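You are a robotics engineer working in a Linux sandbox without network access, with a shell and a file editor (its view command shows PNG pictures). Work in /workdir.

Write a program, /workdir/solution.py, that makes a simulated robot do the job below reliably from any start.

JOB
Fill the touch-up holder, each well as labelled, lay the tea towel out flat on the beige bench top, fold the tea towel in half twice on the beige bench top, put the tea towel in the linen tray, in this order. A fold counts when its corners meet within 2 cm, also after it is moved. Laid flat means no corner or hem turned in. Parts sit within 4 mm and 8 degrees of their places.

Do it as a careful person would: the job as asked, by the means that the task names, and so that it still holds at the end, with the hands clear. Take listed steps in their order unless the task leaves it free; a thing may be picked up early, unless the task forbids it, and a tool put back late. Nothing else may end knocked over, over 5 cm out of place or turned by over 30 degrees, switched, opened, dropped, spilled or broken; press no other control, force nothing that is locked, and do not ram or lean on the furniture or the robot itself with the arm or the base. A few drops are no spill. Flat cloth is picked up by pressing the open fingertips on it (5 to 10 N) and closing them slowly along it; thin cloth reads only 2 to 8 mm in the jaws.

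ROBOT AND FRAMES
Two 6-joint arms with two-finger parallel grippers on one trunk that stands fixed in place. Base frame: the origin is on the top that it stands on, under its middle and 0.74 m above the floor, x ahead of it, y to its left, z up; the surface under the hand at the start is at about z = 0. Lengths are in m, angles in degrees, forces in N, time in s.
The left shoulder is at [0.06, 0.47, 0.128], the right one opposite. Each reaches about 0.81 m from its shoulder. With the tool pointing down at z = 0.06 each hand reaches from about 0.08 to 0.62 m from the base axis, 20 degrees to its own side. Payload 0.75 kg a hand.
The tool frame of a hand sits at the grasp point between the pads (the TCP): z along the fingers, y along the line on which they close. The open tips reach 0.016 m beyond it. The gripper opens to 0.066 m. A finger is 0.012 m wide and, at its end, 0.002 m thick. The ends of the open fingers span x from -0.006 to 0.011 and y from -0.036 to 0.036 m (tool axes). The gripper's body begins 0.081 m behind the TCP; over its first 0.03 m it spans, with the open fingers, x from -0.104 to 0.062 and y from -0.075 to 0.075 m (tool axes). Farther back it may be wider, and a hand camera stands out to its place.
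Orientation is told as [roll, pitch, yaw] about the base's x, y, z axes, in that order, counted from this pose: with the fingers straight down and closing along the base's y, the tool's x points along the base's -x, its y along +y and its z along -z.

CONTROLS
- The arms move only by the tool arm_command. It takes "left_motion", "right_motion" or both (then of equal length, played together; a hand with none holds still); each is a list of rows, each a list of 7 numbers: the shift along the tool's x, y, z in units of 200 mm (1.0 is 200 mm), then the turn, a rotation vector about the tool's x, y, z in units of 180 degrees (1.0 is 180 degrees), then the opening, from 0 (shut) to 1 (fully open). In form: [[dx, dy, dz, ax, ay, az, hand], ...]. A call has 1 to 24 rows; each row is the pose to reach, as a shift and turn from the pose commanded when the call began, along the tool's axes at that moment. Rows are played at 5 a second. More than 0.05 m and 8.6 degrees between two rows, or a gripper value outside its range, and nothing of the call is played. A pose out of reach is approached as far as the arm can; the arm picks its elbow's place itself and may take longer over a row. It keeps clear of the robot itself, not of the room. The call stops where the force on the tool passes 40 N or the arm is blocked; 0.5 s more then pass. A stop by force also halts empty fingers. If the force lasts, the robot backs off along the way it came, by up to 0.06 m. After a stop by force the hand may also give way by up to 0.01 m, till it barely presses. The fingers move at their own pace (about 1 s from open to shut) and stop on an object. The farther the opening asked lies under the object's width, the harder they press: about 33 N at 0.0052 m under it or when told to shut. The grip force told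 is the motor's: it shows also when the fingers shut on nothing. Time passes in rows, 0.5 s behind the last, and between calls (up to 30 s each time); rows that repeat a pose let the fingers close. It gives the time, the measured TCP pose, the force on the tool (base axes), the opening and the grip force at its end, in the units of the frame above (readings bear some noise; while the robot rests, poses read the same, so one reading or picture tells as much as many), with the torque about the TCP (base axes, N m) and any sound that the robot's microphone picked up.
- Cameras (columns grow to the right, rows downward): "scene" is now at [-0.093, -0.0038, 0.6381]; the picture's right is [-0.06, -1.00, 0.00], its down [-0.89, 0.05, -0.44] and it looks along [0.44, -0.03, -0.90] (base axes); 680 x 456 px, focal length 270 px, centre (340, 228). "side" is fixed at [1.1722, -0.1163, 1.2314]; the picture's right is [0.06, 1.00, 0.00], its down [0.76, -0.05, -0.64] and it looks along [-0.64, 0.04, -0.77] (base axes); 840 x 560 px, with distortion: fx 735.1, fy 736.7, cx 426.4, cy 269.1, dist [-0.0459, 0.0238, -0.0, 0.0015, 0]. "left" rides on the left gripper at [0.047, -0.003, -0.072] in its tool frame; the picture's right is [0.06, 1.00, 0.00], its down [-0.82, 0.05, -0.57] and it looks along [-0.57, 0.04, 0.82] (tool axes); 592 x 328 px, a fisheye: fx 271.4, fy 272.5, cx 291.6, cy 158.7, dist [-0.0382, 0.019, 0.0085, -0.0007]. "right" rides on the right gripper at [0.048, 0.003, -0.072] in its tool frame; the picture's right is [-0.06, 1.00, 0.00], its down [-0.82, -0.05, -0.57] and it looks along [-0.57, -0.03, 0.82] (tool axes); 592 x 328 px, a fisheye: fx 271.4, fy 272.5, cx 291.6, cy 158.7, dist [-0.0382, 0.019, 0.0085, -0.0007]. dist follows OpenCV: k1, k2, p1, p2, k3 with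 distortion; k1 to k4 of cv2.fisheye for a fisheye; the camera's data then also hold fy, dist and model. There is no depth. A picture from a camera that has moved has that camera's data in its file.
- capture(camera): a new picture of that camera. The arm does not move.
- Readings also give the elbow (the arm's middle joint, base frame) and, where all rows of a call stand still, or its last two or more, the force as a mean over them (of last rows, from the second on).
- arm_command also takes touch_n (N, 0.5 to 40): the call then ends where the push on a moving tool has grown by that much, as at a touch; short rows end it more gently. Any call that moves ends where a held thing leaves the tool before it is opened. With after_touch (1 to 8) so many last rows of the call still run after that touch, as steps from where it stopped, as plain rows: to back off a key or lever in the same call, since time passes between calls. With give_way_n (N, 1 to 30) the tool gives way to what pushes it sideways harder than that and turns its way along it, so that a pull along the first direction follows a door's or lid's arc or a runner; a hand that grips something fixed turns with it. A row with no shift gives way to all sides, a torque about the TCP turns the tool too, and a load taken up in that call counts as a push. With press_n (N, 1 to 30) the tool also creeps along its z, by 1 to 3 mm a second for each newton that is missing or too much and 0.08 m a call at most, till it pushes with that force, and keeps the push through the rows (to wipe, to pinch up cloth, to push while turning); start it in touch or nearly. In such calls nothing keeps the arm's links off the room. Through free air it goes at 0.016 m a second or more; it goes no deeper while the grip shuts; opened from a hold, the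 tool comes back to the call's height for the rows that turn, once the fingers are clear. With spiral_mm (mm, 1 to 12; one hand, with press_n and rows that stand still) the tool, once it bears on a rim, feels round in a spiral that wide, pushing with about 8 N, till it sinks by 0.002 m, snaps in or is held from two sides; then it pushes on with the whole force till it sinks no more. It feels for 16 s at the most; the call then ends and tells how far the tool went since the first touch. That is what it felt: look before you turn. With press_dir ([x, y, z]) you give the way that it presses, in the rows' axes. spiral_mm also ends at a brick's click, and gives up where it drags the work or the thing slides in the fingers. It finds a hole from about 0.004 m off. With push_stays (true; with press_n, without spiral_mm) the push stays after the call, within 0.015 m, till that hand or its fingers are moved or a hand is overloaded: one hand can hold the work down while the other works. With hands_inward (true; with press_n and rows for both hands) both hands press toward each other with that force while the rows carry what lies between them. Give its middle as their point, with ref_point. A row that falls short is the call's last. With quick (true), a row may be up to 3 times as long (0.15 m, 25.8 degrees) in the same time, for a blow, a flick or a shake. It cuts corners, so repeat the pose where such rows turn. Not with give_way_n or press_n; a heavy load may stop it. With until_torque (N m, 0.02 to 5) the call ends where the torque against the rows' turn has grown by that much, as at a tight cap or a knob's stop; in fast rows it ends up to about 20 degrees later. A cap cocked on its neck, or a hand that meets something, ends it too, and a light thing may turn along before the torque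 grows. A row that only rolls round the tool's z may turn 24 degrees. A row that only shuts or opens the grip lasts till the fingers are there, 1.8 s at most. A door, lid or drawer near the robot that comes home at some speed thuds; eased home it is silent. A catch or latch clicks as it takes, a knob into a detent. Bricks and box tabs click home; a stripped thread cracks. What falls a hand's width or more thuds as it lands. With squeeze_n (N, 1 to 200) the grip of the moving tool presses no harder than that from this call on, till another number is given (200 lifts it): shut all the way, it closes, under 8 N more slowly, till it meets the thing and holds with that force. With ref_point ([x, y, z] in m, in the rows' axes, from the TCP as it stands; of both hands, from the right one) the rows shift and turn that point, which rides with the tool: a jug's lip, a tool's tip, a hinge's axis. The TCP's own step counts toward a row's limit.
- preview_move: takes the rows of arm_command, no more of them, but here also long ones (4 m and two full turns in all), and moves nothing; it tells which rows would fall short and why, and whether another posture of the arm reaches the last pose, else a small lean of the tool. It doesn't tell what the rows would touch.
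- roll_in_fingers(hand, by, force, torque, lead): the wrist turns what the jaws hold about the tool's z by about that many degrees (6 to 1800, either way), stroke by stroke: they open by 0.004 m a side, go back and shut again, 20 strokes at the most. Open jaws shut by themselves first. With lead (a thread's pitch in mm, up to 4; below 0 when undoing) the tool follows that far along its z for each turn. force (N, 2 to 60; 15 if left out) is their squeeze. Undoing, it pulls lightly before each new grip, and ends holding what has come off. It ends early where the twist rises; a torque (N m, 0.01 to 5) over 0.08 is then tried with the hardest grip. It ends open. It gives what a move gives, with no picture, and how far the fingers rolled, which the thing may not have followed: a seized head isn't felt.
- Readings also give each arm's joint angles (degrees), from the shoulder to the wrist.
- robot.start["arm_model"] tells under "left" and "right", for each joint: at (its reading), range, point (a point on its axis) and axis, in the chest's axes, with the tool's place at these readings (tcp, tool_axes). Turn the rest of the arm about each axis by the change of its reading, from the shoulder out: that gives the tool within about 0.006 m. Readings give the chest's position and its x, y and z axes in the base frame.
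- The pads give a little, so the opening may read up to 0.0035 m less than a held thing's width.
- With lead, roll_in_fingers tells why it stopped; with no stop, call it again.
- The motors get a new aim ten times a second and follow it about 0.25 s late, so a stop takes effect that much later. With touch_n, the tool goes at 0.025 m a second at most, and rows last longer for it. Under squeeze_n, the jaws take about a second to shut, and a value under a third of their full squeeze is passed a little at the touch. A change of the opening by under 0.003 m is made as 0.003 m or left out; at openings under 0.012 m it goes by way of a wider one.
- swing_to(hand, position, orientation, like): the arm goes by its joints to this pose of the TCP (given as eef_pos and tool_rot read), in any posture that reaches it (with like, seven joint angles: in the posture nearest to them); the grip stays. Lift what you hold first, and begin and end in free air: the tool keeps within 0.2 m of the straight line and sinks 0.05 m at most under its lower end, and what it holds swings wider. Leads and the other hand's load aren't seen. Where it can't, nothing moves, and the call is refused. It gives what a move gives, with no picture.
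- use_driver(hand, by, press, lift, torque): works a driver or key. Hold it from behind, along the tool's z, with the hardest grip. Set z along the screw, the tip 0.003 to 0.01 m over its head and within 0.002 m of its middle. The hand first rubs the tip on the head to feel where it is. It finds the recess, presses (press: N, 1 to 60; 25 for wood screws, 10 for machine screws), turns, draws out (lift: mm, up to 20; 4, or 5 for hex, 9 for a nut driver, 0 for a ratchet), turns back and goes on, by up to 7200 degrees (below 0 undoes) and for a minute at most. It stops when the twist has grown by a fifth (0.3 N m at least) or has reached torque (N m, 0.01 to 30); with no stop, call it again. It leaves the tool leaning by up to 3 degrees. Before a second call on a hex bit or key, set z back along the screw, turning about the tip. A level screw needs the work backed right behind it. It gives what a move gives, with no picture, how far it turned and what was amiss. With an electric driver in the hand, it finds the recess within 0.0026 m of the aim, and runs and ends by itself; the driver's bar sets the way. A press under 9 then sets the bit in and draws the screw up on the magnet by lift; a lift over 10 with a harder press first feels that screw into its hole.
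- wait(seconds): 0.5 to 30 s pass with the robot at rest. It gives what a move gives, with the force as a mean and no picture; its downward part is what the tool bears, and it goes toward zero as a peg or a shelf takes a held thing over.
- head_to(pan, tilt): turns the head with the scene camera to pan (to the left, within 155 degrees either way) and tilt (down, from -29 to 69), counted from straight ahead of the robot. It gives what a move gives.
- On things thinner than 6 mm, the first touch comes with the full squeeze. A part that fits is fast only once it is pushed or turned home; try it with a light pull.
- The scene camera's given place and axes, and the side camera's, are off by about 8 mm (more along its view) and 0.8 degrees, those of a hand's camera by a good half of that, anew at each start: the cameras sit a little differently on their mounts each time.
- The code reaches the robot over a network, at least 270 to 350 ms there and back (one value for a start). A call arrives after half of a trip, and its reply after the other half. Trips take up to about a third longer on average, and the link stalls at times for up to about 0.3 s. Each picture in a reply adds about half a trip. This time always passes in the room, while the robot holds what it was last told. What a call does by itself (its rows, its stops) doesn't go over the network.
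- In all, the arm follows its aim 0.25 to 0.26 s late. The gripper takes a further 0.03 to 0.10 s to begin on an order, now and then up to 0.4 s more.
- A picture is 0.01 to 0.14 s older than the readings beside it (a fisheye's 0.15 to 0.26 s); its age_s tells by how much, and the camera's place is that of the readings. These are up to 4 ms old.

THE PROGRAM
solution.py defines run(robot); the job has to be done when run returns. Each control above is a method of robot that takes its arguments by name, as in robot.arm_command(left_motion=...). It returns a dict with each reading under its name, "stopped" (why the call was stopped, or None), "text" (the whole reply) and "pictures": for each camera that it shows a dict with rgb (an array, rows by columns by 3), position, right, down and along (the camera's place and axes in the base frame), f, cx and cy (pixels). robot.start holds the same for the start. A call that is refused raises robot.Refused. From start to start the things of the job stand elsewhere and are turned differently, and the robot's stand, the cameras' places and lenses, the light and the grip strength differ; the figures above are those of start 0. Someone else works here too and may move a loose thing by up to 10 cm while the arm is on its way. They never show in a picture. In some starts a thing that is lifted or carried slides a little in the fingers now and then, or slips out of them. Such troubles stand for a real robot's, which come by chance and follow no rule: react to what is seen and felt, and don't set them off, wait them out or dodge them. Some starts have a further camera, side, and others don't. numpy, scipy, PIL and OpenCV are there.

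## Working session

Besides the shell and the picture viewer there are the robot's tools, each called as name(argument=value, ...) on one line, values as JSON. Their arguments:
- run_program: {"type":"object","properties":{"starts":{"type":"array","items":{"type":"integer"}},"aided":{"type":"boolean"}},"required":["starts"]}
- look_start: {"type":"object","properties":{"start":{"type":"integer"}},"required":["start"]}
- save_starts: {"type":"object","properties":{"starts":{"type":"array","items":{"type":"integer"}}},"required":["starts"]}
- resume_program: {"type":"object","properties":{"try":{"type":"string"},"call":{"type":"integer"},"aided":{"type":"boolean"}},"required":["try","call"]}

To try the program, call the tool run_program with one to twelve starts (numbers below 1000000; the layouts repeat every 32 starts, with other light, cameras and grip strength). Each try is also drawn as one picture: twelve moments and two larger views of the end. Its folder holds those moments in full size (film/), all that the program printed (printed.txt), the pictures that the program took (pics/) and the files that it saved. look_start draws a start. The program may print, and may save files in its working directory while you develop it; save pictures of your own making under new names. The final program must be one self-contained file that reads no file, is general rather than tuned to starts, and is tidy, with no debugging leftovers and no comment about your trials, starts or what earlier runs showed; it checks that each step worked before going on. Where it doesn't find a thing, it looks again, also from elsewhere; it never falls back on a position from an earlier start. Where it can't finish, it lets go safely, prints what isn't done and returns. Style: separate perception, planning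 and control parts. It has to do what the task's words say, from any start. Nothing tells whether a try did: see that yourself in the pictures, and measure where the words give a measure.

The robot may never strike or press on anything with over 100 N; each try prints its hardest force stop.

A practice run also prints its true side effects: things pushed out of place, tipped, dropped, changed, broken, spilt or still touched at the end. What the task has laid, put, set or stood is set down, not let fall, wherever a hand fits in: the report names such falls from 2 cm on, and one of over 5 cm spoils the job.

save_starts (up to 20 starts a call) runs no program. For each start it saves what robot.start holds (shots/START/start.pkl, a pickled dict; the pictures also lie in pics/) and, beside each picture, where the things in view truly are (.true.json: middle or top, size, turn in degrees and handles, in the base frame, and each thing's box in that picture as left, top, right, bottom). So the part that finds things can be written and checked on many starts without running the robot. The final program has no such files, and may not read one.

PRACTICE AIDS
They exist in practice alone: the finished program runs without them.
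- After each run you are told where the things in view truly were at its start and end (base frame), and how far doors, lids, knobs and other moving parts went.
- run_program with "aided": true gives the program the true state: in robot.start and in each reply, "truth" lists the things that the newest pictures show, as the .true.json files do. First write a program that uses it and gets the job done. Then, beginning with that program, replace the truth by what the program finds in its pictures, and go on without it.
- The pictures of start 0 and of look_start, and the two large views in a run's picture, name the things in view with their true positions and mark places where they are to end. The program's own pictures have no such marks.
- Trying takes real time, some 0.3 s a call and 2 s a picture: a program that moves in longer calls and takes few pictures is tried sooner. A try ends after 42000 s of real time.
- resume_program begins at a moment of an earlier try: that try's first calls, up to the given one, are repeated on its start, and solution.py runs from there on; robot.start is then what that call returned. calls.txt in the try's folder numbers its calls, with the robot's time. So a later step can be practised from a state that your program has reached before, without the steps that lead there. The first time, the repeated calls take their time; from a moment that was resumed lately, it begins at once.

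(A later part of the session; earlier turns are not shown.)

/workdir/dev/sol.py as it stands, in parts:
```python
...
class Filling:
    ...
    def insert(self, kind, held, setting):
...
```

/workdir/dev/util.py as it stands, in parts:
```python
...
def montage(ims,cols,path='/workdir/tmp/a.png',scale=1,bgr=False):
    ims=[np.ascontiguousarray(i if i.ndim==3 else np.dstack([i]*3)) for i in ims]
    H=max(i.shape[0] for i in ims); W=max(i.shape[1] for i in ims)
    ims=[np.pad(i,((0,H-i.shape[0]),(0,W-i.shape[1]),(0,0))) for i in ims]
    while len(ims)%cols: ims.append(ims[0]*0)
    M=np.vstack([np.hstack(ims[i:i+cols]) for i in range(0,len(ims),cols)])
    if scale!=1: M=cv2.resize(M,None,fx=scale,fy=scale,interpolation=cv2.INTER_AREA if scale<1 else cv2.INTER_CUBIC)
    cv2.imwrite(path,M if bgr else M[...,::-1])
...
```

```bash
cd /workdir && cd $(ls -d runs/* | tail -1) && pwd && sed -n '/SETUP/,$p' log.txt | grep -v -e " near " -e survey | cut -c1-150 | head -80
```

```text
/workdir/runs/013_start12
[40 68] SETUP DONE [0.612 0.632]
[42 71] holder search [0.48 0.27 0.  ] 0.0 0.54578614
[42 71]   holder fit [-1.7 -0.2  4.9] [-0.23  0.13  0.13] fits 387 of 444 hold 163.2
[44 77] TAKE polish jar [0.0758 0.3414 0.0465] clearance 0.011 [  7.   8. -83.]
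[47 81]   over [0.1483 0.3277 0.1816] 0.98 0.65
[49 85]   at grasp [ 0.1965 -0.4529  0.2131]
[52 88]   held polish jar score 0.89 share 0.78/0.76 [-5.   0.3 46. ] [-0.1 -0.5 -0. ]
[54 93]   held polish jar score 0.90 share 0.82/0.82 [-4.6  0.3 44.6] [ 0.  -0.9 -0. ]
[54 93]   holder fit [-0.2 -0.   0.3] [-0.09  0.06 -0.07] fits 193 of 216 hold 66.8
[56 95]   held polish jar score 0.91 share 0.81/0.81 [-4.5  0.3 44.4] [-0.   0.2  0. ]
[56 95]   holder fit [ 0.5 -0.1 -0.5] [-0.03  0.07  0.05] fits 196 of 216 hold 69.5
[57 97]   line [ 0.4  0.4 15.2]
[58 98]   line [ 0.3  0.3 10.7]
[59 99]   line [-0.1  0.3  8.1]
[60 100]   line [-0.1  0.3  4.9]
[61 103]    stopped: stopped in row 1 (left hand): the force on the tool changed by as much as was asked; the commanded pose now lies on the row's lin
[61 103]   down [  0.4  -1.1 -24.9] [1.7 0.1 2.4]
[64 106]   seated [-0.1 -1.   1.3] 0.88 0.96
[67 111] TAKE grease pot [0.0994 0.2658 0.047 ] clearance 0.055 [  0.   0. -79.]
[70 116]   over [-0.0574  0.5393  0.8683] 0.84 0.85
[72 119]   at grasp [ 0.4451 -0.0774 -0.6718]
[75 122]   held grease pot score 0.61 share 0.68/0.59 [ 2.8  0.1 45.1] [ 0.1 -0.   0. ]
[77 127]   held grease pot score 0.61 share 0.76/0.71 [ 2.9  0.1 45.3] [-0.   0.4  0. ]
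[77 127]   holder fit [-0.2  0.1  0.5] [ 0.    0.01 -0.08] fits 160 of 167 hold 57.6
[79 130]   held grease pot score 0.65 share 0.81/0.43 [ 3.3  0.3 45.5] [-0.2  0.8  0. ]
[79 130]   holder fit [-0.1  0.1 -0.3] [ 0.03 -0.04  0.05] fits 142 of 147 hold 52.1
[80 131]   line [-1.7  1.3  3.1]
[81 133]   line [-0.2  0.4  4.3]
[82 134]   line [ 0.4 -0.5  8.5]
[83 135]   line [0.7 0.9 7.7]
[84 136]   line [0.6 1.1 4.7]
[86 139]   line [-0.7  1.1 14.1]
[87 140]   line [-0.5 -0.3  8.4]
[88 141]   line [-0.4 -0.3  6.4]
[89 142]   line [-0.2  0.5  1.9]
[90 144]   down [ -0.5  -0.3 -22. ] [ 1.5 -0.9  2.5]
[91 145]   on down [  0.5  -0.6 -26.1] [-3.3  2.1  6.9]
[94 148]   seated [ 0.2 -0.7  1.6] 0.94 0.80
[96 153] TAKE sanding paste pot [0.2082 0.4614 0.047 ] clearance 0.014 [  0.   0. -23.]
[99 157]   over [-1.5034  0.1593  0.7128] 0.84 0.66
[101 160]   at grasp [-0.1904 -0.1638  0.7754]
[104 163]   held sanding paste pot score 0.65 share 0.96/0.96 [-3.1  0.1 43.1] [  0.  -11.6  -0. ]
[106 167]   held sanding paste pot score 0.82 share 0.90/0.87 [-3.3  0.1 42.6] [-0.  -0.7  0. ]
[106 167]   holder fit [0.  0.3 0.3] [-0.06  0.03 -0.02] fits 158 of 184 hold 76.2
[108 170]   held sanding paste pot score 0.82 share 0.88/0.88 [-3.5  0.1 42.4] [ 0.1 -0.5  0. ]
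[108 170]   holder fit [ 0.  -0.4 -0.2] [-0.01 -0.    0.04] fits 144 of 163 hold 65.9
[109 172]   line [-2.1  0.8 12.1]
[110 173]   line [-0.5  0.3 10.6]
[111 174]   line [ 0.8 -0.7  9.5]
[112 175]   line [ 1.4 -0.5  4.7]
[113 176]   line [0.4 0.1 1.4]
[114 178]    stopped: stopped in row 1 (left hand): the force on the tool changed by as much as was asked; the commanded pose now lies on the row's li
[114 178]   down [0.5 0.3 1.5] [-4.2  1.2 -0.8]
[118 182]   held sanding paste pot score 0.84 share 0.92/0.90 [-3.7  0.  42.1] [ 0.1 -0.4  0. ]
[118 182]   holder fit [ 0.   0.3 -0.1] [-0.01  0.01  0.01] fits 140 of 162 hold 63.2
[119 184]   line [-0.8  0.1 14.9]
[120 185]   line [ 0.2 -0.6 10.8]
[121 186]   line [-0.5  0.1  7.1]
[122 187]   line [-0.2  0.2  5.4]
[123 189]    stopped: stopped in row 1 (left hand): the force on the tool changed by as much as was asked; the commanded pose now lies on the row's li
[123 189]   down [0.6 0.4 1.8] [-2.9  0.7  0. ]
[124 198]    stopped: stopped in row 2 (left hand): it sank and bears again, or is held from two sides; the commanded pose is now the measured one
[124 198]   spiral [  4.4  -0.9 -11.5] [-2.2  1.   1.5]
[125 199]    stopped: stopped in row 1 (left hand): the force on the tool changed by as much as was asked; the commanded pose now lies on the row's li
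[125 199]   on down [  4.3  -1.  -11.7] [-3.6  2.1 -2.4]
[129 204]   held sanding paste pot score 0.83 share 0.88/0.88 [-3.6  0.  42.3] [0.  0.3 0. ]
[129 204]   holder fit [ 0.6 -0.7  0.3] [-0.04  0.   -0.16] fits 138 of 157 hold 61.7
[130 206]   line [-1.7  0.4  3.5]
[131 207]   line [-0.7 -0.1  7. ]
[132 208]   line [ 0.1 -0.2  8.1]
[133 209]   line [ 0.1 -1.1  8.4]
[134 210]   line [ 0.5 -0.7  6.1]
[136 213]   line [-0.3 -0.6 13.7]
[137 214]   line [-1.1  0.5  7.9]
[138 215]   line [-0.5  0.3  4.5]
[139 216]   line [-0.5  0.4  4.4]
[140 218]    stopped: stopped in row 1 (left hand): the force on the tool changed by as much as was asked; the commanded pose now lies on the row's li
[140 218]   down [ 0.9 -0.3  1.4] [-1.   1.1  0. ]
[141 226]    stopped: stopped in row 2 (left hand): it sank and bears again, or is held from two sides; the commanded pose is now the measured one
[141 226]   spiral [  4.1  -0.8 -12.1] [-2.3  0.4  1.5]
```

```bash
cd /workdir/runs/013_start12 && python3 - <<'E'
import cv2,glob,sys
sys.path.insert(0,'/workdir/dev')
from util import montage
ims=[]
for f in ['v0052_held','v0056_held','v0075_held','v0079_held','v0099_over','v0104_held','v0106_held','v0108_held']:
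    im=cv2.imread(f+'.jpg')[60:560,400:800].copy(); cv2.putText(im,f,(3,14),0,0.5,(0,255,255),1); ims.append(im)
montage(ims,4,bgr=True)
E
ls pics | tail -3
```

```text
156_left.png
175_left.json
175_left.png
```

View /workdir/tmp/a.png

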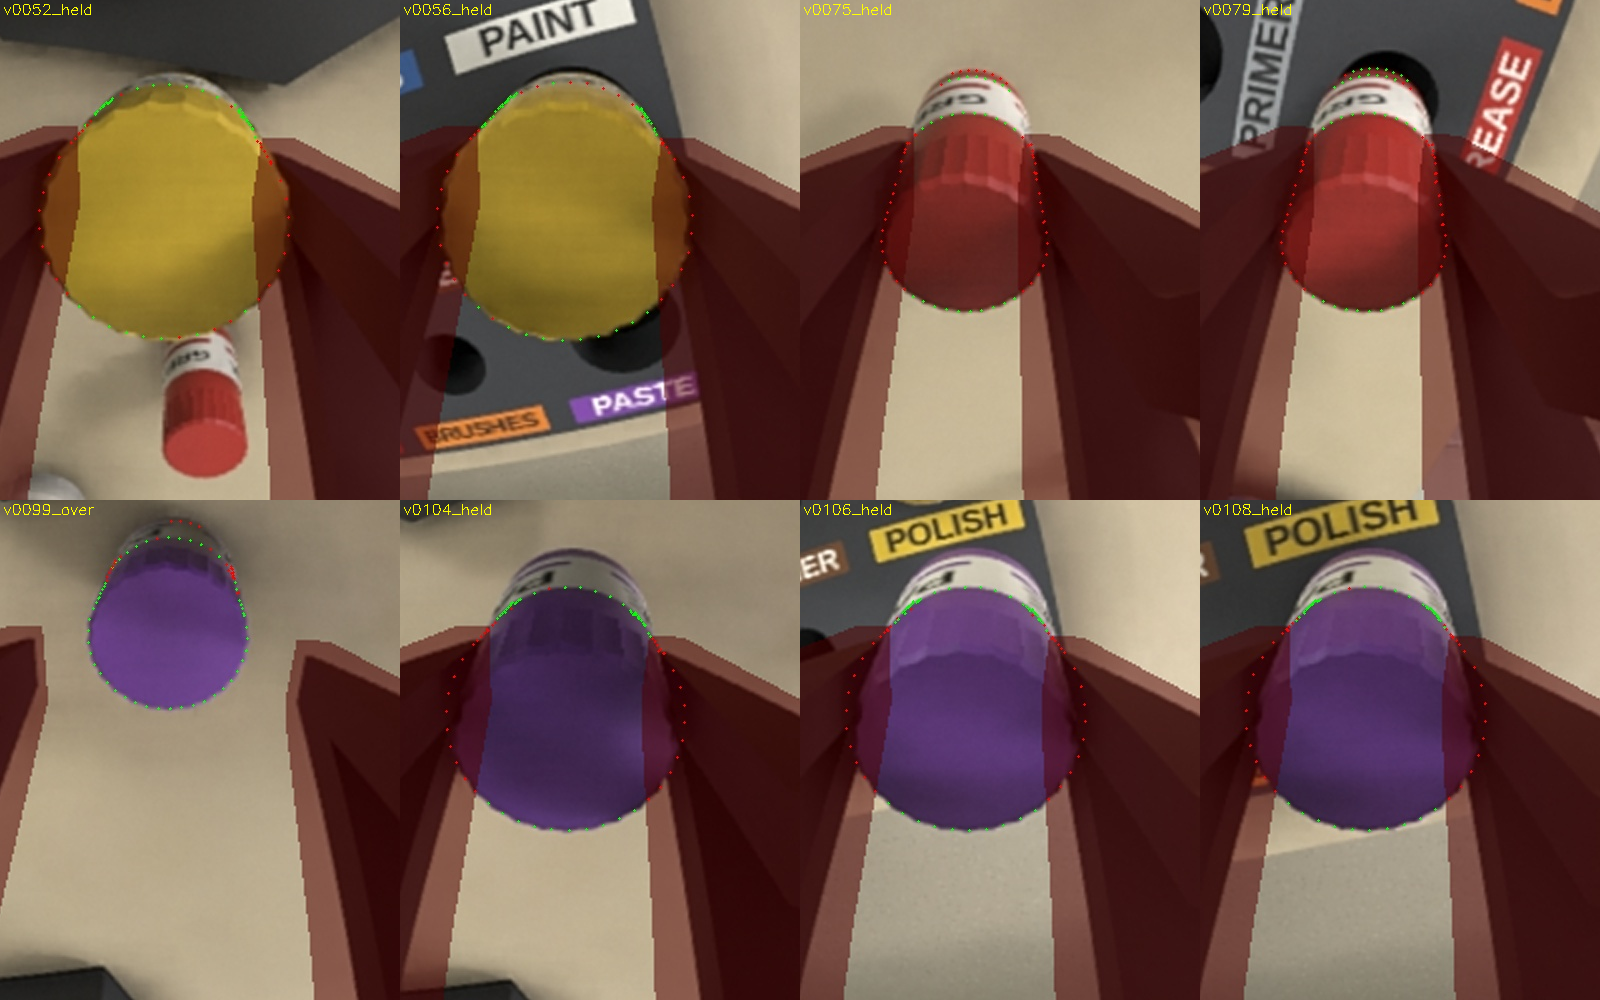

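```bash
cd /workdir; ls; ls src exp dev runs | head -100; wc -l src/*.py
```

```text
build.py
dev
exp
pics
runs
shots
solution.py
src
start0
tmp
dev:
__pycache__
base.py
cam.py
mv.py
sol.py
t10.py
t11.py
t12.py
t13.py
t14.py
t15.py
t16.py
t7.py
t8.py
t9.py
util.py

exp:
common.py
e1.py
e2.py
e3.py
e4.py
e5.py
resume.py

runs:
003_start0
004_start1
004_start3
004_start6
005_start14
006_start0
007_start0
008_start0
009_start0
009_start20
009_start7
010_start0
011_start20
011_start7
012_start12
013_start12

src:
00_head.py
10_geometry.py
20_see_base.py
21_see_holder.py
22_see_containers.py
30_plan.py
40_control.py
50_setup.py
51_fill.py
   29 src/00_head.py
  234 src/10_geometry.py
  228 src/20_see_base.py
  153 src/21_see_holder.py
  175 src/22_see_containers.py
  159 src/30_plan.py
  176 src/40_control.py
   84 src/50_setup.py
  252 src/51_fill.py
 1490 total
```

```bash
cd /workdir; cat src/00_head.py src/10_geometry.py
```

```text
"""Fill the touch-up holder, lay the tea towel flat, fold it twice and put it in the linen tray.

The file has five parts: geometry, perception, planning, control and the job itself.
Lengths are in metres and angles in radians unless a name or a call says degrees.
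"""
import functools
import itertools
from collections import namedtuple

import cv2
import numpy as np
from scipy import ndimage
from scipy.optimize import least_squares
from scipy.spatial.transform import Rotation
import os, pickle, sys, time  # dev
np.set_printoptions(suppress=True, precision=4, linewidth=200)  # dev
DEV = dict(n=0, t=0.0, f=None, calls=0, robot=None)  # dev
def log(*a):  # dev
    if DEV['f'] is None: DEV['f'] = open('log.txt', 'a') if DEV['robot'] else sys.stdout  # dev
    print('[%d %.0f]' % (DEV['calls'], DEV['t']), *a, file=DEV['f'], flush=True)  # dev
def dump(name, obj):  # dev
    if DEV['robot']: pickle.dump(obj, open('d%04d_%s.pkl' % (DEV['calls'], name), 'wb'))  # dev
def show(name, rgb):  # dev
    if DEV['robot']: cv2.imwrite('v%04d_%s.jpg' % (DEV['calls'], name), np.ascontiguousarray(rgb[..., ::-1]))  # dev
def show_edges(name, view):  # dev
    im = np.where(view.blocked[..., None] > 0, view.rgb // 2 + np.uint8([40, 0, 0]), view.rgb).astype(np.uint8)  # dev
    im = cv2.resize(im, None, fx=2, fy=2, interpolation=cv2.INTER_CUBIC)  # dev
    for (u, v), ok in zip(*DEV['edges']): cv2.circle(im, (int((u * 2 + .5) * 8), int((v * 2 + .5) * 8)), 8, (0, 255, 0) if ok else (255, 0, 0), -1, shift=3)  # dev
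    show(name, im); return im  # dev


# ======================================================================================
# Geometry: poses, the arms' kinematics and the cameras
# ======================================================================================

UP = np.array([0.0, 0.0, 1.0])
FINGERS_DOWN = np.diag([-1.0, 1.0, -1.0])
FULL_GAP = 0.066
TIP_LENGTH = 0.016
FINGERTIP = np.array([0.004, 0.0, TIP_LENGTH])

Pose = namedtuple("Pose", "p R")


def unit(v):
    v = np.asarray(v, float)
    return v / np.maximum(np.linalg.norm(v, axis=-1, keepdims=True), 1e-12)


def length(v):
    return np.linalg.norm(v, axis=-1)


def at(xy, z):
    """Points at height z over the given places."""
    xy = np.asarray(xy, float)[..., :2]
    return np.concatenate([xy, np.broadcast_to(z, xy.shape[:-1])[..., None]], axis=-1)


def heading(v):
    return np.arctan2(v[1], v[0])


def direction(angle):
    return np.stack([np.cos(angle), np.sin(angle)], axis=-1)


def left_of(v):
    return np.stack([-v[..., 1], v[..., 0]], axis=-1)


def wrap(angle, period=2 * np.pi):
    return (angle + period / 2) % period - period / 2


def turn(vector):
    return Rotation.from_rotvec(vector).as_matrix()


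def turn_between(a, b):
    """The rotation vector, in base axes, that takes orientation a to orientation b."""
    return Rotation.from_matrix(b @ a.T).as_rotvec()


def about_y(a):
    c, s = np.cos(a), np.sin(a)
    return np.array([[c, 0, s], [0, 1, 0], [-s, 0, c]])


def about_z(a):
    c, s = np.cos(a), np.sin(a)
    return np.array([[c, -s, 0], [s, c, 0], [0, 0, 1]])


def pointing_down(yaw, lean=0.0, lean_heading=None):
    """A tool orientation: fingers down, then leant so that they point toward lean_heading."""
    toward = yaw if lean_heading is None else lean_heading
    axis = np.array([np.sin(toward), -np.cos(toward), 0.0])
    return turn(axis * lean) @ about_z(yaw) @ FINGERS_DOWN


def blend(a, b, t):
    return Pose(a.p + t * (b.p - a.p), turn(t * turn_between(a.R, b.R)) @ a.R)


def compose(a, b):
    return Pose(a.p + a.R @ b.p, a.R @ b.R)


def relative(a, b):
    """Pose b as seen from pose a."""
    return Pose(a.R.T @ (b.p - a.p), a.R.T @ b.R)


def nudged(pose, shift_and_turn):
    return Pose(pose.p + shift_and_turn[:3], turn(shift_and_turn[3:]) @ pose.R)


def pivoted(pose, pivot, shift_and_turn):
    """A pose turned about a pivot, and shifted."""
    R = turn(shift_and_turn[3:])
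    return Pose(pivot + shift_and_turn[:3] + R @ (pose.p - pivot), R @ pose.R)


def flat_pose(xy, yaw=0.0, z=0.0):
    return Pose(at(xy, z), about_z(yaw))


def placed(pose, points):
    return pose.p + np.asarray(points) @ pose.R.T


class Kinematics:
    """One arm's joints, and the fixed errors between its readings and its true pose."""

    UPPER_ARM = np.array([0.06, 0.0, 0.30])
    FOREARM = 0.30
    HAND = 0.20
    LIMITS = np.radians([[-175, 175], [-104, 70], [2, 178], [-175, 175], [-105, 126], [-175, 175]])

    def __init__(self, side):
        self.mirror = 1.0 if side == "right" else -1.0
        self.shoulder = np.array([0.06, -0.47 * self.mirror, 0.128])
        self.joint_errors = np.zeros(6)

    def from_readings(self, degrees):
        m = self.mirror
        return np.radians(np.delete(degrees, 2)) * [m, 1, 1, m, 1, m]

    def links(self, q):
        """The elbow, the wrist and the tool pose."""
        waist = about_z(q[0])
        elbow = self.shoulder + waist @ about_y(q[1]) @ self.UPPER_ARM
        forearm = waist @ about_y(q[1] + q[2])
        wrist = elbow + self.FOREARM * forearm[:, 2]
        R = forearm @ about_z(q[3]) @ about_y(q[4]) @ about_z(q[5])
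        return elbow, wrist, Pose(wrist + self.HAND * R[:, 2], R)

    def forward(self, q):
        return self.links(q)[2]

    def inverse(self, pose):
        """The elbow-up joints for a pose; a pose beyond reach gives the stretched arm."""
        d = pose.p - self.HAND * pose.R[:, 2] - self.shoulder
        upper, fore, span = length(self.UPPER_ARM), self.FOREARM, length(d)
        crank = np.arctan2(self.UPPER_ARM[0], self.UPPER_ARM[2])
        inner = np.arccos(np.clip((upper ** 2 + span ** 2 - fore ** 2) / (2 * upper * span), -1, 1))
        bend = np.arccos(np.clip((span ** 2 - upper ** 2 - fore ** 2) / (2 * upper * fore), -1, 1))
        q = np.zeros(6)
        q[:3] = heading(d), np.arctan2(length(d[:2]), d[2]) - inner - crank, bend + crank
        w = (about_z(q[0]) @ about_y(q[1] + q[2])).T @ pose.R
        q[3:] = np.arctan2(w[1, 2], w[0, 2]), np.arccos(np.clip(w[2, 2], -1, 1)), np.arctan2(w[2, 1], -w[2, 0])
        return q

    def margin(self, pose):
        """How far the pose keeps the joints from their limits and from stretched postures."""
        q = self.inverse(pose)
        low, high = self.LIMITS.T
        stretched = q[2] - np.radians(26)
        straight_wrist = q[4] - np.radians(15)
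        rolled = np.radians(100) - abs(q[3])
        return min((q - low).min(), (high - q).min(), stretched, straight_wrist, rolled)

    def shifted(self, pose, q, errors):
        a, b = self.forward(q), self.forward(q + errors)
        return Pose(pose.p + b.p - a.p, b.R @ a.R.T @ pose.R)

    def true_pose(self, read, q):
        return self.shifted(read, q, self.joint_errors)

    def read_pose(self, true):
        """The reading that the arm shows when the tool truly is at this pose."""
        return self.shifted(true, self.inverse(true), -self.joint_errors)

    def azimuth(self, point):
        return heading(np.asarray(point)[:2] - self.shoulder[:2])


class View:
    """A picture with the lens and the pose of the camera that took it."""

    def __init__(self, picture):
        self.rgb = np.asarray(picture["rgb"])
        u, _, v = np.linalg.svd(np.array([picture["right"], picture["down"], picture["along"]], float).T)
        self.given = self.pose = Pose(np.array(picture["position"], float), u @ v)
        self.focal = np.array([picture["f"], picture.get("fy", picture["f"])], float)
        self.centre = np.array([picture["cx"], picture["cy"]], float)
        self.fisheye = np.array(picture["dist"], float) if picture.get("model") == "fisheye" else None
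        self.blocked = np.zeros(self.rgb.shape[:2], np.uint8)
        if self.fisheye is not None:
            rows, cols = np.indices(self.blocked.shape)
            self.blocked[np.hypot(cols - self.centre[0], rows - self.centre[1]) > 0.48 * self.rgb.shape[1]] = 1

    def _bend(self, angle):
        return 1 + np.polyval(np.append(self.fisheye[::-1], 0.0), angle ** 2)

    def pixels(self, local):
        if self.fisheye is None:
            return local[..., :2] / np.maximum(local[..., 2:], 1e-3) * self.focal + self.centre
        radius = np.maximum(length(local[..., :2]), 1e-9)
        angle = np.minimum(np.arctan2(radius, local[..., 2]), 1.5)
        return local[..., :2] * (angle * self._bend(angle) / radius)[..., None] * self.focal + self.centre

    def project(self, points):
        return self.pixels((np.asarray(points, float) - self.pose.p) @ self.pose.R)

    def local_rays(self, uv):
        m = (np.asarray(uv, float) - self.centre) / self.focal
        if self.fisheye is None:
            return unit(at(m, 1.0))
        angle = bent = np.maximum(length(m), 1e-9)
        for _ in range(8):
            angle = bent / self._bend(angle)
        return at(m * (np.sin(angle) / bent)[..., None], np.cos(angle))

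    def rays(self, uv):
        return self.local_rays(uv) @ self.pose.R.T

    def on_level(self, uv, z):
        """Where the rays through these pixels meet the level plane at height z."""
        rays = self.rays(uv)
        return self.pose.p + rays * ((z - self.pose.p[2]) / np.minimum(rays[..., 2], -1e-3))[..., None]

    def sample(self, image, uv, outside=0.0):
        """Values of an image of this view's size at pixel positions of any shape."""
        uv = np.asarray(uv, np.float32)
        flat = uv.reshape(-1, 2)
        grid = np.resize(flat, (len(flat) // 1024 + 1, 1024, 2))
        values = cv2.remap(image, grid, None, cv2.INTER_LINEAR, borderValue=(outside,) * 4)
        return values.reshape((-1,) + image.shape[2:])[:len(flat)].reshape(uv.shape[:-1] + image.shape[2:])

    def sees(self, uv):
        return self.sample(self.blocked.astype(np.float32), uv, outside=1.0) < 0.01

    def outline_of(self, points):
        """A mask of the convex body that these points span."""
        mask = np.zeros_like(self.blocked)
        points = np.asarray(points, float).reshape(-1, 3)
        points = points[(points - self.pose.p) @ self.pose.R[:, 2] > 0.005]
        if len(points) > 2:
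            hull = cv2.convexHull(np.round(np.clip(self.project(points), -2000, 2000) * 8).astype(np.int32))
            cv2.fillConvexPoly(mask, hull, 1, shift=3)
        return mask
```

```bash
cd /workdir; cat src/20_see_base.py
```

```text
# ======================================================================================
# Perception: colours, edges and the robot's own body
# ======================================================================================

BENCH_COLOUR = np.array([170.0, 150.0, 112.0], np.float32)
POST_RADIUS = 0.035
FOOT_RADIUS = 0.11


def ring(radius, z, count=16):
    return at(radius * direction(np.arange(count) * 2 * np.pi / count), z)


def box(x, y, z):
    return np.array(list(itertools.product(x, y, z)), float)


def finger_parts(gap):
    """Convex parts of the two fingers, as points in the tool frame."""
    sections = [(0.016, -0.003, 0.010, 0.003), (-0.025, -0.016, 0.017, 0.021),
                (-0.045, -0.021, 0.024, 0.040), (-0.081, -0.026, 0.028, 0.044)]
    parts = []
    for side in (-1, 1):
        cuts = [box((x0, x1), (side * gap / 2, side * (gap / 2 + thick)), (z,)) for z, x0, x1, thick in sections]
        parts += [np.vstack(pair) for pair in zip(cuts, cuts[1:])]
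    return parts


def hand_parts():
    """Convex parts of the hand behind the fingers: its body, its camera and the wrist."""
    return [box((-0.104, 0.062), (-0.03, 0.03), (-0.081, -0.135)),
            box((-0.035, 0.035), (-0.078, 0.078), (-0.081, -0.135)),
            box((0.030, 0.070), (-0.022, 0.022), (-0.062, -0.10)),
            box((-0.04, 0.04), (-0.04, 0.04), (-0.135, -0.23))]


def arm_parts(kinematics, joints, gap):
    """Convex parts of an arm from its shoulder outward, in the base frame."""
    elbow, wrist, tool = kinematics.links(joints)
    ball = np.vstack([ring(1.0, 0.0, 8), ring(0.7, 0.7, 8), ring(0.7, -0.7, 8), [UP, -UP]])
    links = [np.vstack([kinematics.shoulder + 0.05 * ball, elbow + 0.055 * ball]),
             np.vstack([elbow + 0.05 * ball, wrist + 0.045 * ball])]
    return links + [placed(tool, part) for part in hand_parts() + finger_parts(gap)]


def foot_parts(kinematics):
    foot = at(kinematics.shoulder, 0.0)
    return [foot + ring(FOOT_RADIUS, 0.01), foot + np.vstack([ring(0.075, 0.0), ring(0.07, 0.16)])]


def block(view, parts, margin=2):
    """Marks these convex bodies, grown by a margin in pixels, as hiding what lies behind."""
    mask = np.zeros_like(view.blocked)
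    for part in parts:
        mask |= view.outline_of(part)
    view.blocked |= cv2.dilate(mask, np.ones((2 * margin + 1,) * 2, np.uint8))


def bench_colour_in(view):
    """The bench top's colour in this picture, or None where too little of it shows."""
    rows, cols = np.mgrid[:view.rgb.shape[0]:4, :view.rgb.shape[1]:4]
    spot = view.on_level(np.stack([cols, rows], -1), 0.0)
    colour = view.rgb[rows, cols].astype(np.float32)
    r, g, b = np.moveaxis(colour, -1, 0)
    on_bench = (spot[..., 0] > -0.03) & (spot[..., 0] < 0.55) & (np.abs(spot[..., 1] + 0.05) < 0.55)
    beige = (g > 0.8 * r) & (g < 1.02 * r) & (b > 0.5 * r) & (b < 0.9 * g) & (r > 70)
    good = on_bench & beige & (view.blocked[rows, cols] == 0)
    if good.sum() < 150:
        return None
    lit = colour[good][r[good] >= np.percentile(r[good], 30)]
    return np.median(lit, axis=0)


def balance(view, bench):
    """Gives the view its colours as they would be if the bench had its standard colour."""
    view.colour = cv2.GaussianBlur(view.rgb.astype(np.float32), (0, 0), 0.6) * (BENCH_COLOUR / bench)


def chromaticity(colour):
    colour = np.asarray(colour, np.float32) + 4.0
    return colour / colour.sum(axis=-1, keepdims=True)


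def likeness(colours, colour, hue_tolerance, darkest=0.55, brightest=1.35):
    """From 0 to 1, how well pixels fit a colour under more or less light."""
    hue = length(chromaticity(colours) - chromaticity(colour)) / hue_tolerance
    light = np.log((colours.sum(axis=-1) + 1) / np.sum(colour))
    off = (light - np.clip(light, np.log(darkest), np.log(brightest))) / 0.12
    return np.exp(-0.5 * (hue ** 2 + off ** 2) ** 2).astype(np.float32)


class Chart:
    """A grid on a level plane, onto which pictures are drawn as seen from straight above."""

    def __init__(self, low, high, cell):
        self.low, self.cell = np.asarray(low, float)[:2], cell
        self.shape = tuple(np.round((np.asarray(high)[:2] - self.low) / cell).astype(int) + 1)
        self.places = self.low + cell * np.stack(np.indices(self.shape), axis=-1)

    @classmethod
    def around(cls, centre, reach, cell):
        reach = cell * np.ceil(reach / cell)
        return cls(np.asarray(centre)[:2] - reach, np.asarray(centre)[:2] + reach, cell)

    def draw(self, view, image, z):
        """The image on this grid at height z, and where the view sees the grid."""
        uv = view.project(at(self.places, z))
        return view.sample(image, uv), view.sees(uv)

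    def read(self, grid, xy, order=1):
        index = np.moveaxis((np.asarray(xy)[..., :2] - self.low) / self.cell, -1, 0)
        flat = ndimage.map_coordinates(grid.astype(np.float32), index.reshape(2, -1), order=order)
        return flat.reshape(index.shape[1:])


def blue_tint(colours):
    """How blue pixels are, and how far that blue tends from cyan (0) to violet (1)."""
    r, g, b = np.moveaxis(chromaticity(colours), -1, 0)
    return b - r, (b - g) / np.maximum(b - r, 0.02)


def largest_patch(mask):
    labels, count = ndimage.label(mask)
    if count == 0:
        return np.zeros(mask.shape, bool)
    return labels == np.bincount(labels[labels > 0]).argmax()


def find_bench(view):
    """The bench top's far edge (x) and its left edge (y), from the head camera."""
    def edge(low, high, axis):
        chart = Chart(low, high, 0.004)
        steps = []
        for slant in np.radians(np.arange(-3, 3.1, 0.5)):
            middle = chart.places.mean(axis=(0, 1))
            uv = view.project(at(middle + (chart.places - middle) @ about_z(slant)[:2, :2], 0.0))
            colours, seen = np.moveaxis(view.sample(view.colour, uv), axis, 0), np.moveaxis(view.sees(uv), axis, 0)
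            beige = likeness(colours[:-4], BENCH_COLOUR, 0.03, 0.55, 1.6) * seen[:-4] * seen[4:]
            step = np.minimum(length(colours[4:] - colours[:-4]), 18.0)
            steps.append((step * beige).mean(axis=1))
        steps = ndimage.uniform_filter1d(np.max(steps, axis=0), 3)
        peaks = (steps == ndimage.maximum_filter1d(steps, 9)) & (steps > 0.75 * steps.max())
        return low[axis] + chart.cell * (peaks.argmax() + 2)

    far = edge((0.40, -0.55), (0.80, 0.55), 0)
    return np.array([far, edge((far - 0.35, 0.48), (far - 0.02, 0.85), 1)])


def find_edges(view, image, uv, normals, reach):
    """Along each normal, the place within reach (pixels) where the image rises most, and that rise."""
    steps = np.linspace(-1, 1, 33) * (np.broadcast_to(reach, len(uv))[:, None] + 1.5)
    lines = uv[:, None] + steps[..., None] * normals[:, None]
    across = left_of(normals)[:, None]

    def strip(shift):
        return sum(view.sample(image, lines + shift * normals[:, None] + k * across) for k in (-1, 0, 1)) / 3

    rise = strip(1.0) - strip(-1.0)
    if rise.ndim == 3:
        rise = length(rise)
    best = rise[:, 1:-1].argmax(axis=1) + 1
    rows = np.arange(len(uv))
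    before, peak, after = rise[rows, best - 1], rise[rows, best], rise[rows, best + 1]
    fraction = np.clip(0.5 * (before - after) / np.minimum(before - 2 * peak + after, -1e-6), -1, 1)
    found = lines[rows, best] + (fraction * (steps[:, 1] - steps[:, 0]))[:, None] * normals
    usable = view.sees(found - 2 * normals) & view.sees(found + 2 * normals) & (peak >= np.maximum(before, after))
    return found, np.where(usable, peak, 0.0)


def fit_edges(view, image, model, spread, reaches, least_rise):
    """Fits a model's edges to a picture.

    model(x) gives pixel positions and the unit normals along which the image rises; spread is how far
    each parameter is expected to be from zero. Returns x and, for each edge point, whether it fits.
    """
    spread = np.asarray(spread, float)
    x = np.zeros(len(spread))
    for reach in reaches:
        uv, normals = model(x)
        found, rise = find_edges(view, image, uv, normals, reach)
        weight = np.clip(rise / least_rise - 1, 0, 1)
        slopes = np.stack([((model(x + 0.01 * step)[0] - uv) * normals).sum(1) / 0.01
                           for step in np.diag(spread)], axis=1)
        miss = ((found - uv) * normals).sum(1)
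        move, scale = np.zeros(len(x)), max(0.5, 0.3 * reach)
        for _ in range(8):
            w = 0.3 * weight / (scale ** 2 + (miss - slopes @ move) ** 2)
            move = np.linalg.solve(slopes.T @ (slopes * w[:, None]) + np.eye(len(x)),
                                   slopes.T @ (w * miss) - x / spread)
        x = x + move * spread
    return x, (weight > 0) & (np.abs(miss - slopes @ move) < 1.2)


def fingertip_edges(gap):
    """Points on the fingertips' outlines in the tool frame, and for each a point just further on."""
    points, onward = [], []
    for side in (-1, 1):
        def corner(x, thick, z):
            return np.array([x, side * (gap / 2 + thick), z])
        for a, b, count in ((corner(0.009, 0, 0.016), corner(-0.001, 0, 0.016), 6),
                            (corner(0.015, 0.0147, -0.015), corner(0.009, 0.0009, 0.016), 14),
                            (corner(-0.001, 0, 0.016), corner(-0.0147, 0.0034, -0.025), 14)):
            line = a + np.linspace(0.15, 0.85, count)[:, None] * (b - a)
            points.append(line)
            onward.append(line - side * 0.001 * unit(b - a))
    return np.vstack(points), np.vstack(onward)


def find_camera_mount(view, given_mount, gap):
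    """A hand camera's true pose in the tool frame, from where the open fingertips show; None if they do not."""
    points, onward = fingertip_edges(gap)
    shade = np.log(cv2.GaussianBlur(view.rgb.astype(np.float32).mean(axis=2), (0, 0), 0.8) + 10)

    def edges(error):
        mount = nudged(given_mount, error)
        uv, ahead = (view.pixels((p - mount.p) @ mount.R) for p in (points, onward))
        return uv, -left_of(unit(ahead - uv))

    shifts = box(*[np.arange(-0.014, 0.0141, 0.001)] * 3)
    uv = view.pixels((points - given_mount.p - shifts[:, None]) @ given_mount.R)
    normals = edges(np.zeros(6))[1]
    rise = view.sample(shade, uv + 3 * normals) - view.sample(shade, uv - 3 * normals)
    rough = np.append(shifts[np.clip(rise, -0.5, 0.5).mean(axis=1).argmax()], np.zeros(3))
    light = np.exp(shade)
    fine, fits = fit_edges(view, light, lambda x: edges(rough + x), [0.004] * 3 + [0.003] * 3, (4, 3, 2), 6.0)
    return nudged(given_mount, rough + fine) if fits.mean() > 0.6 else None
```

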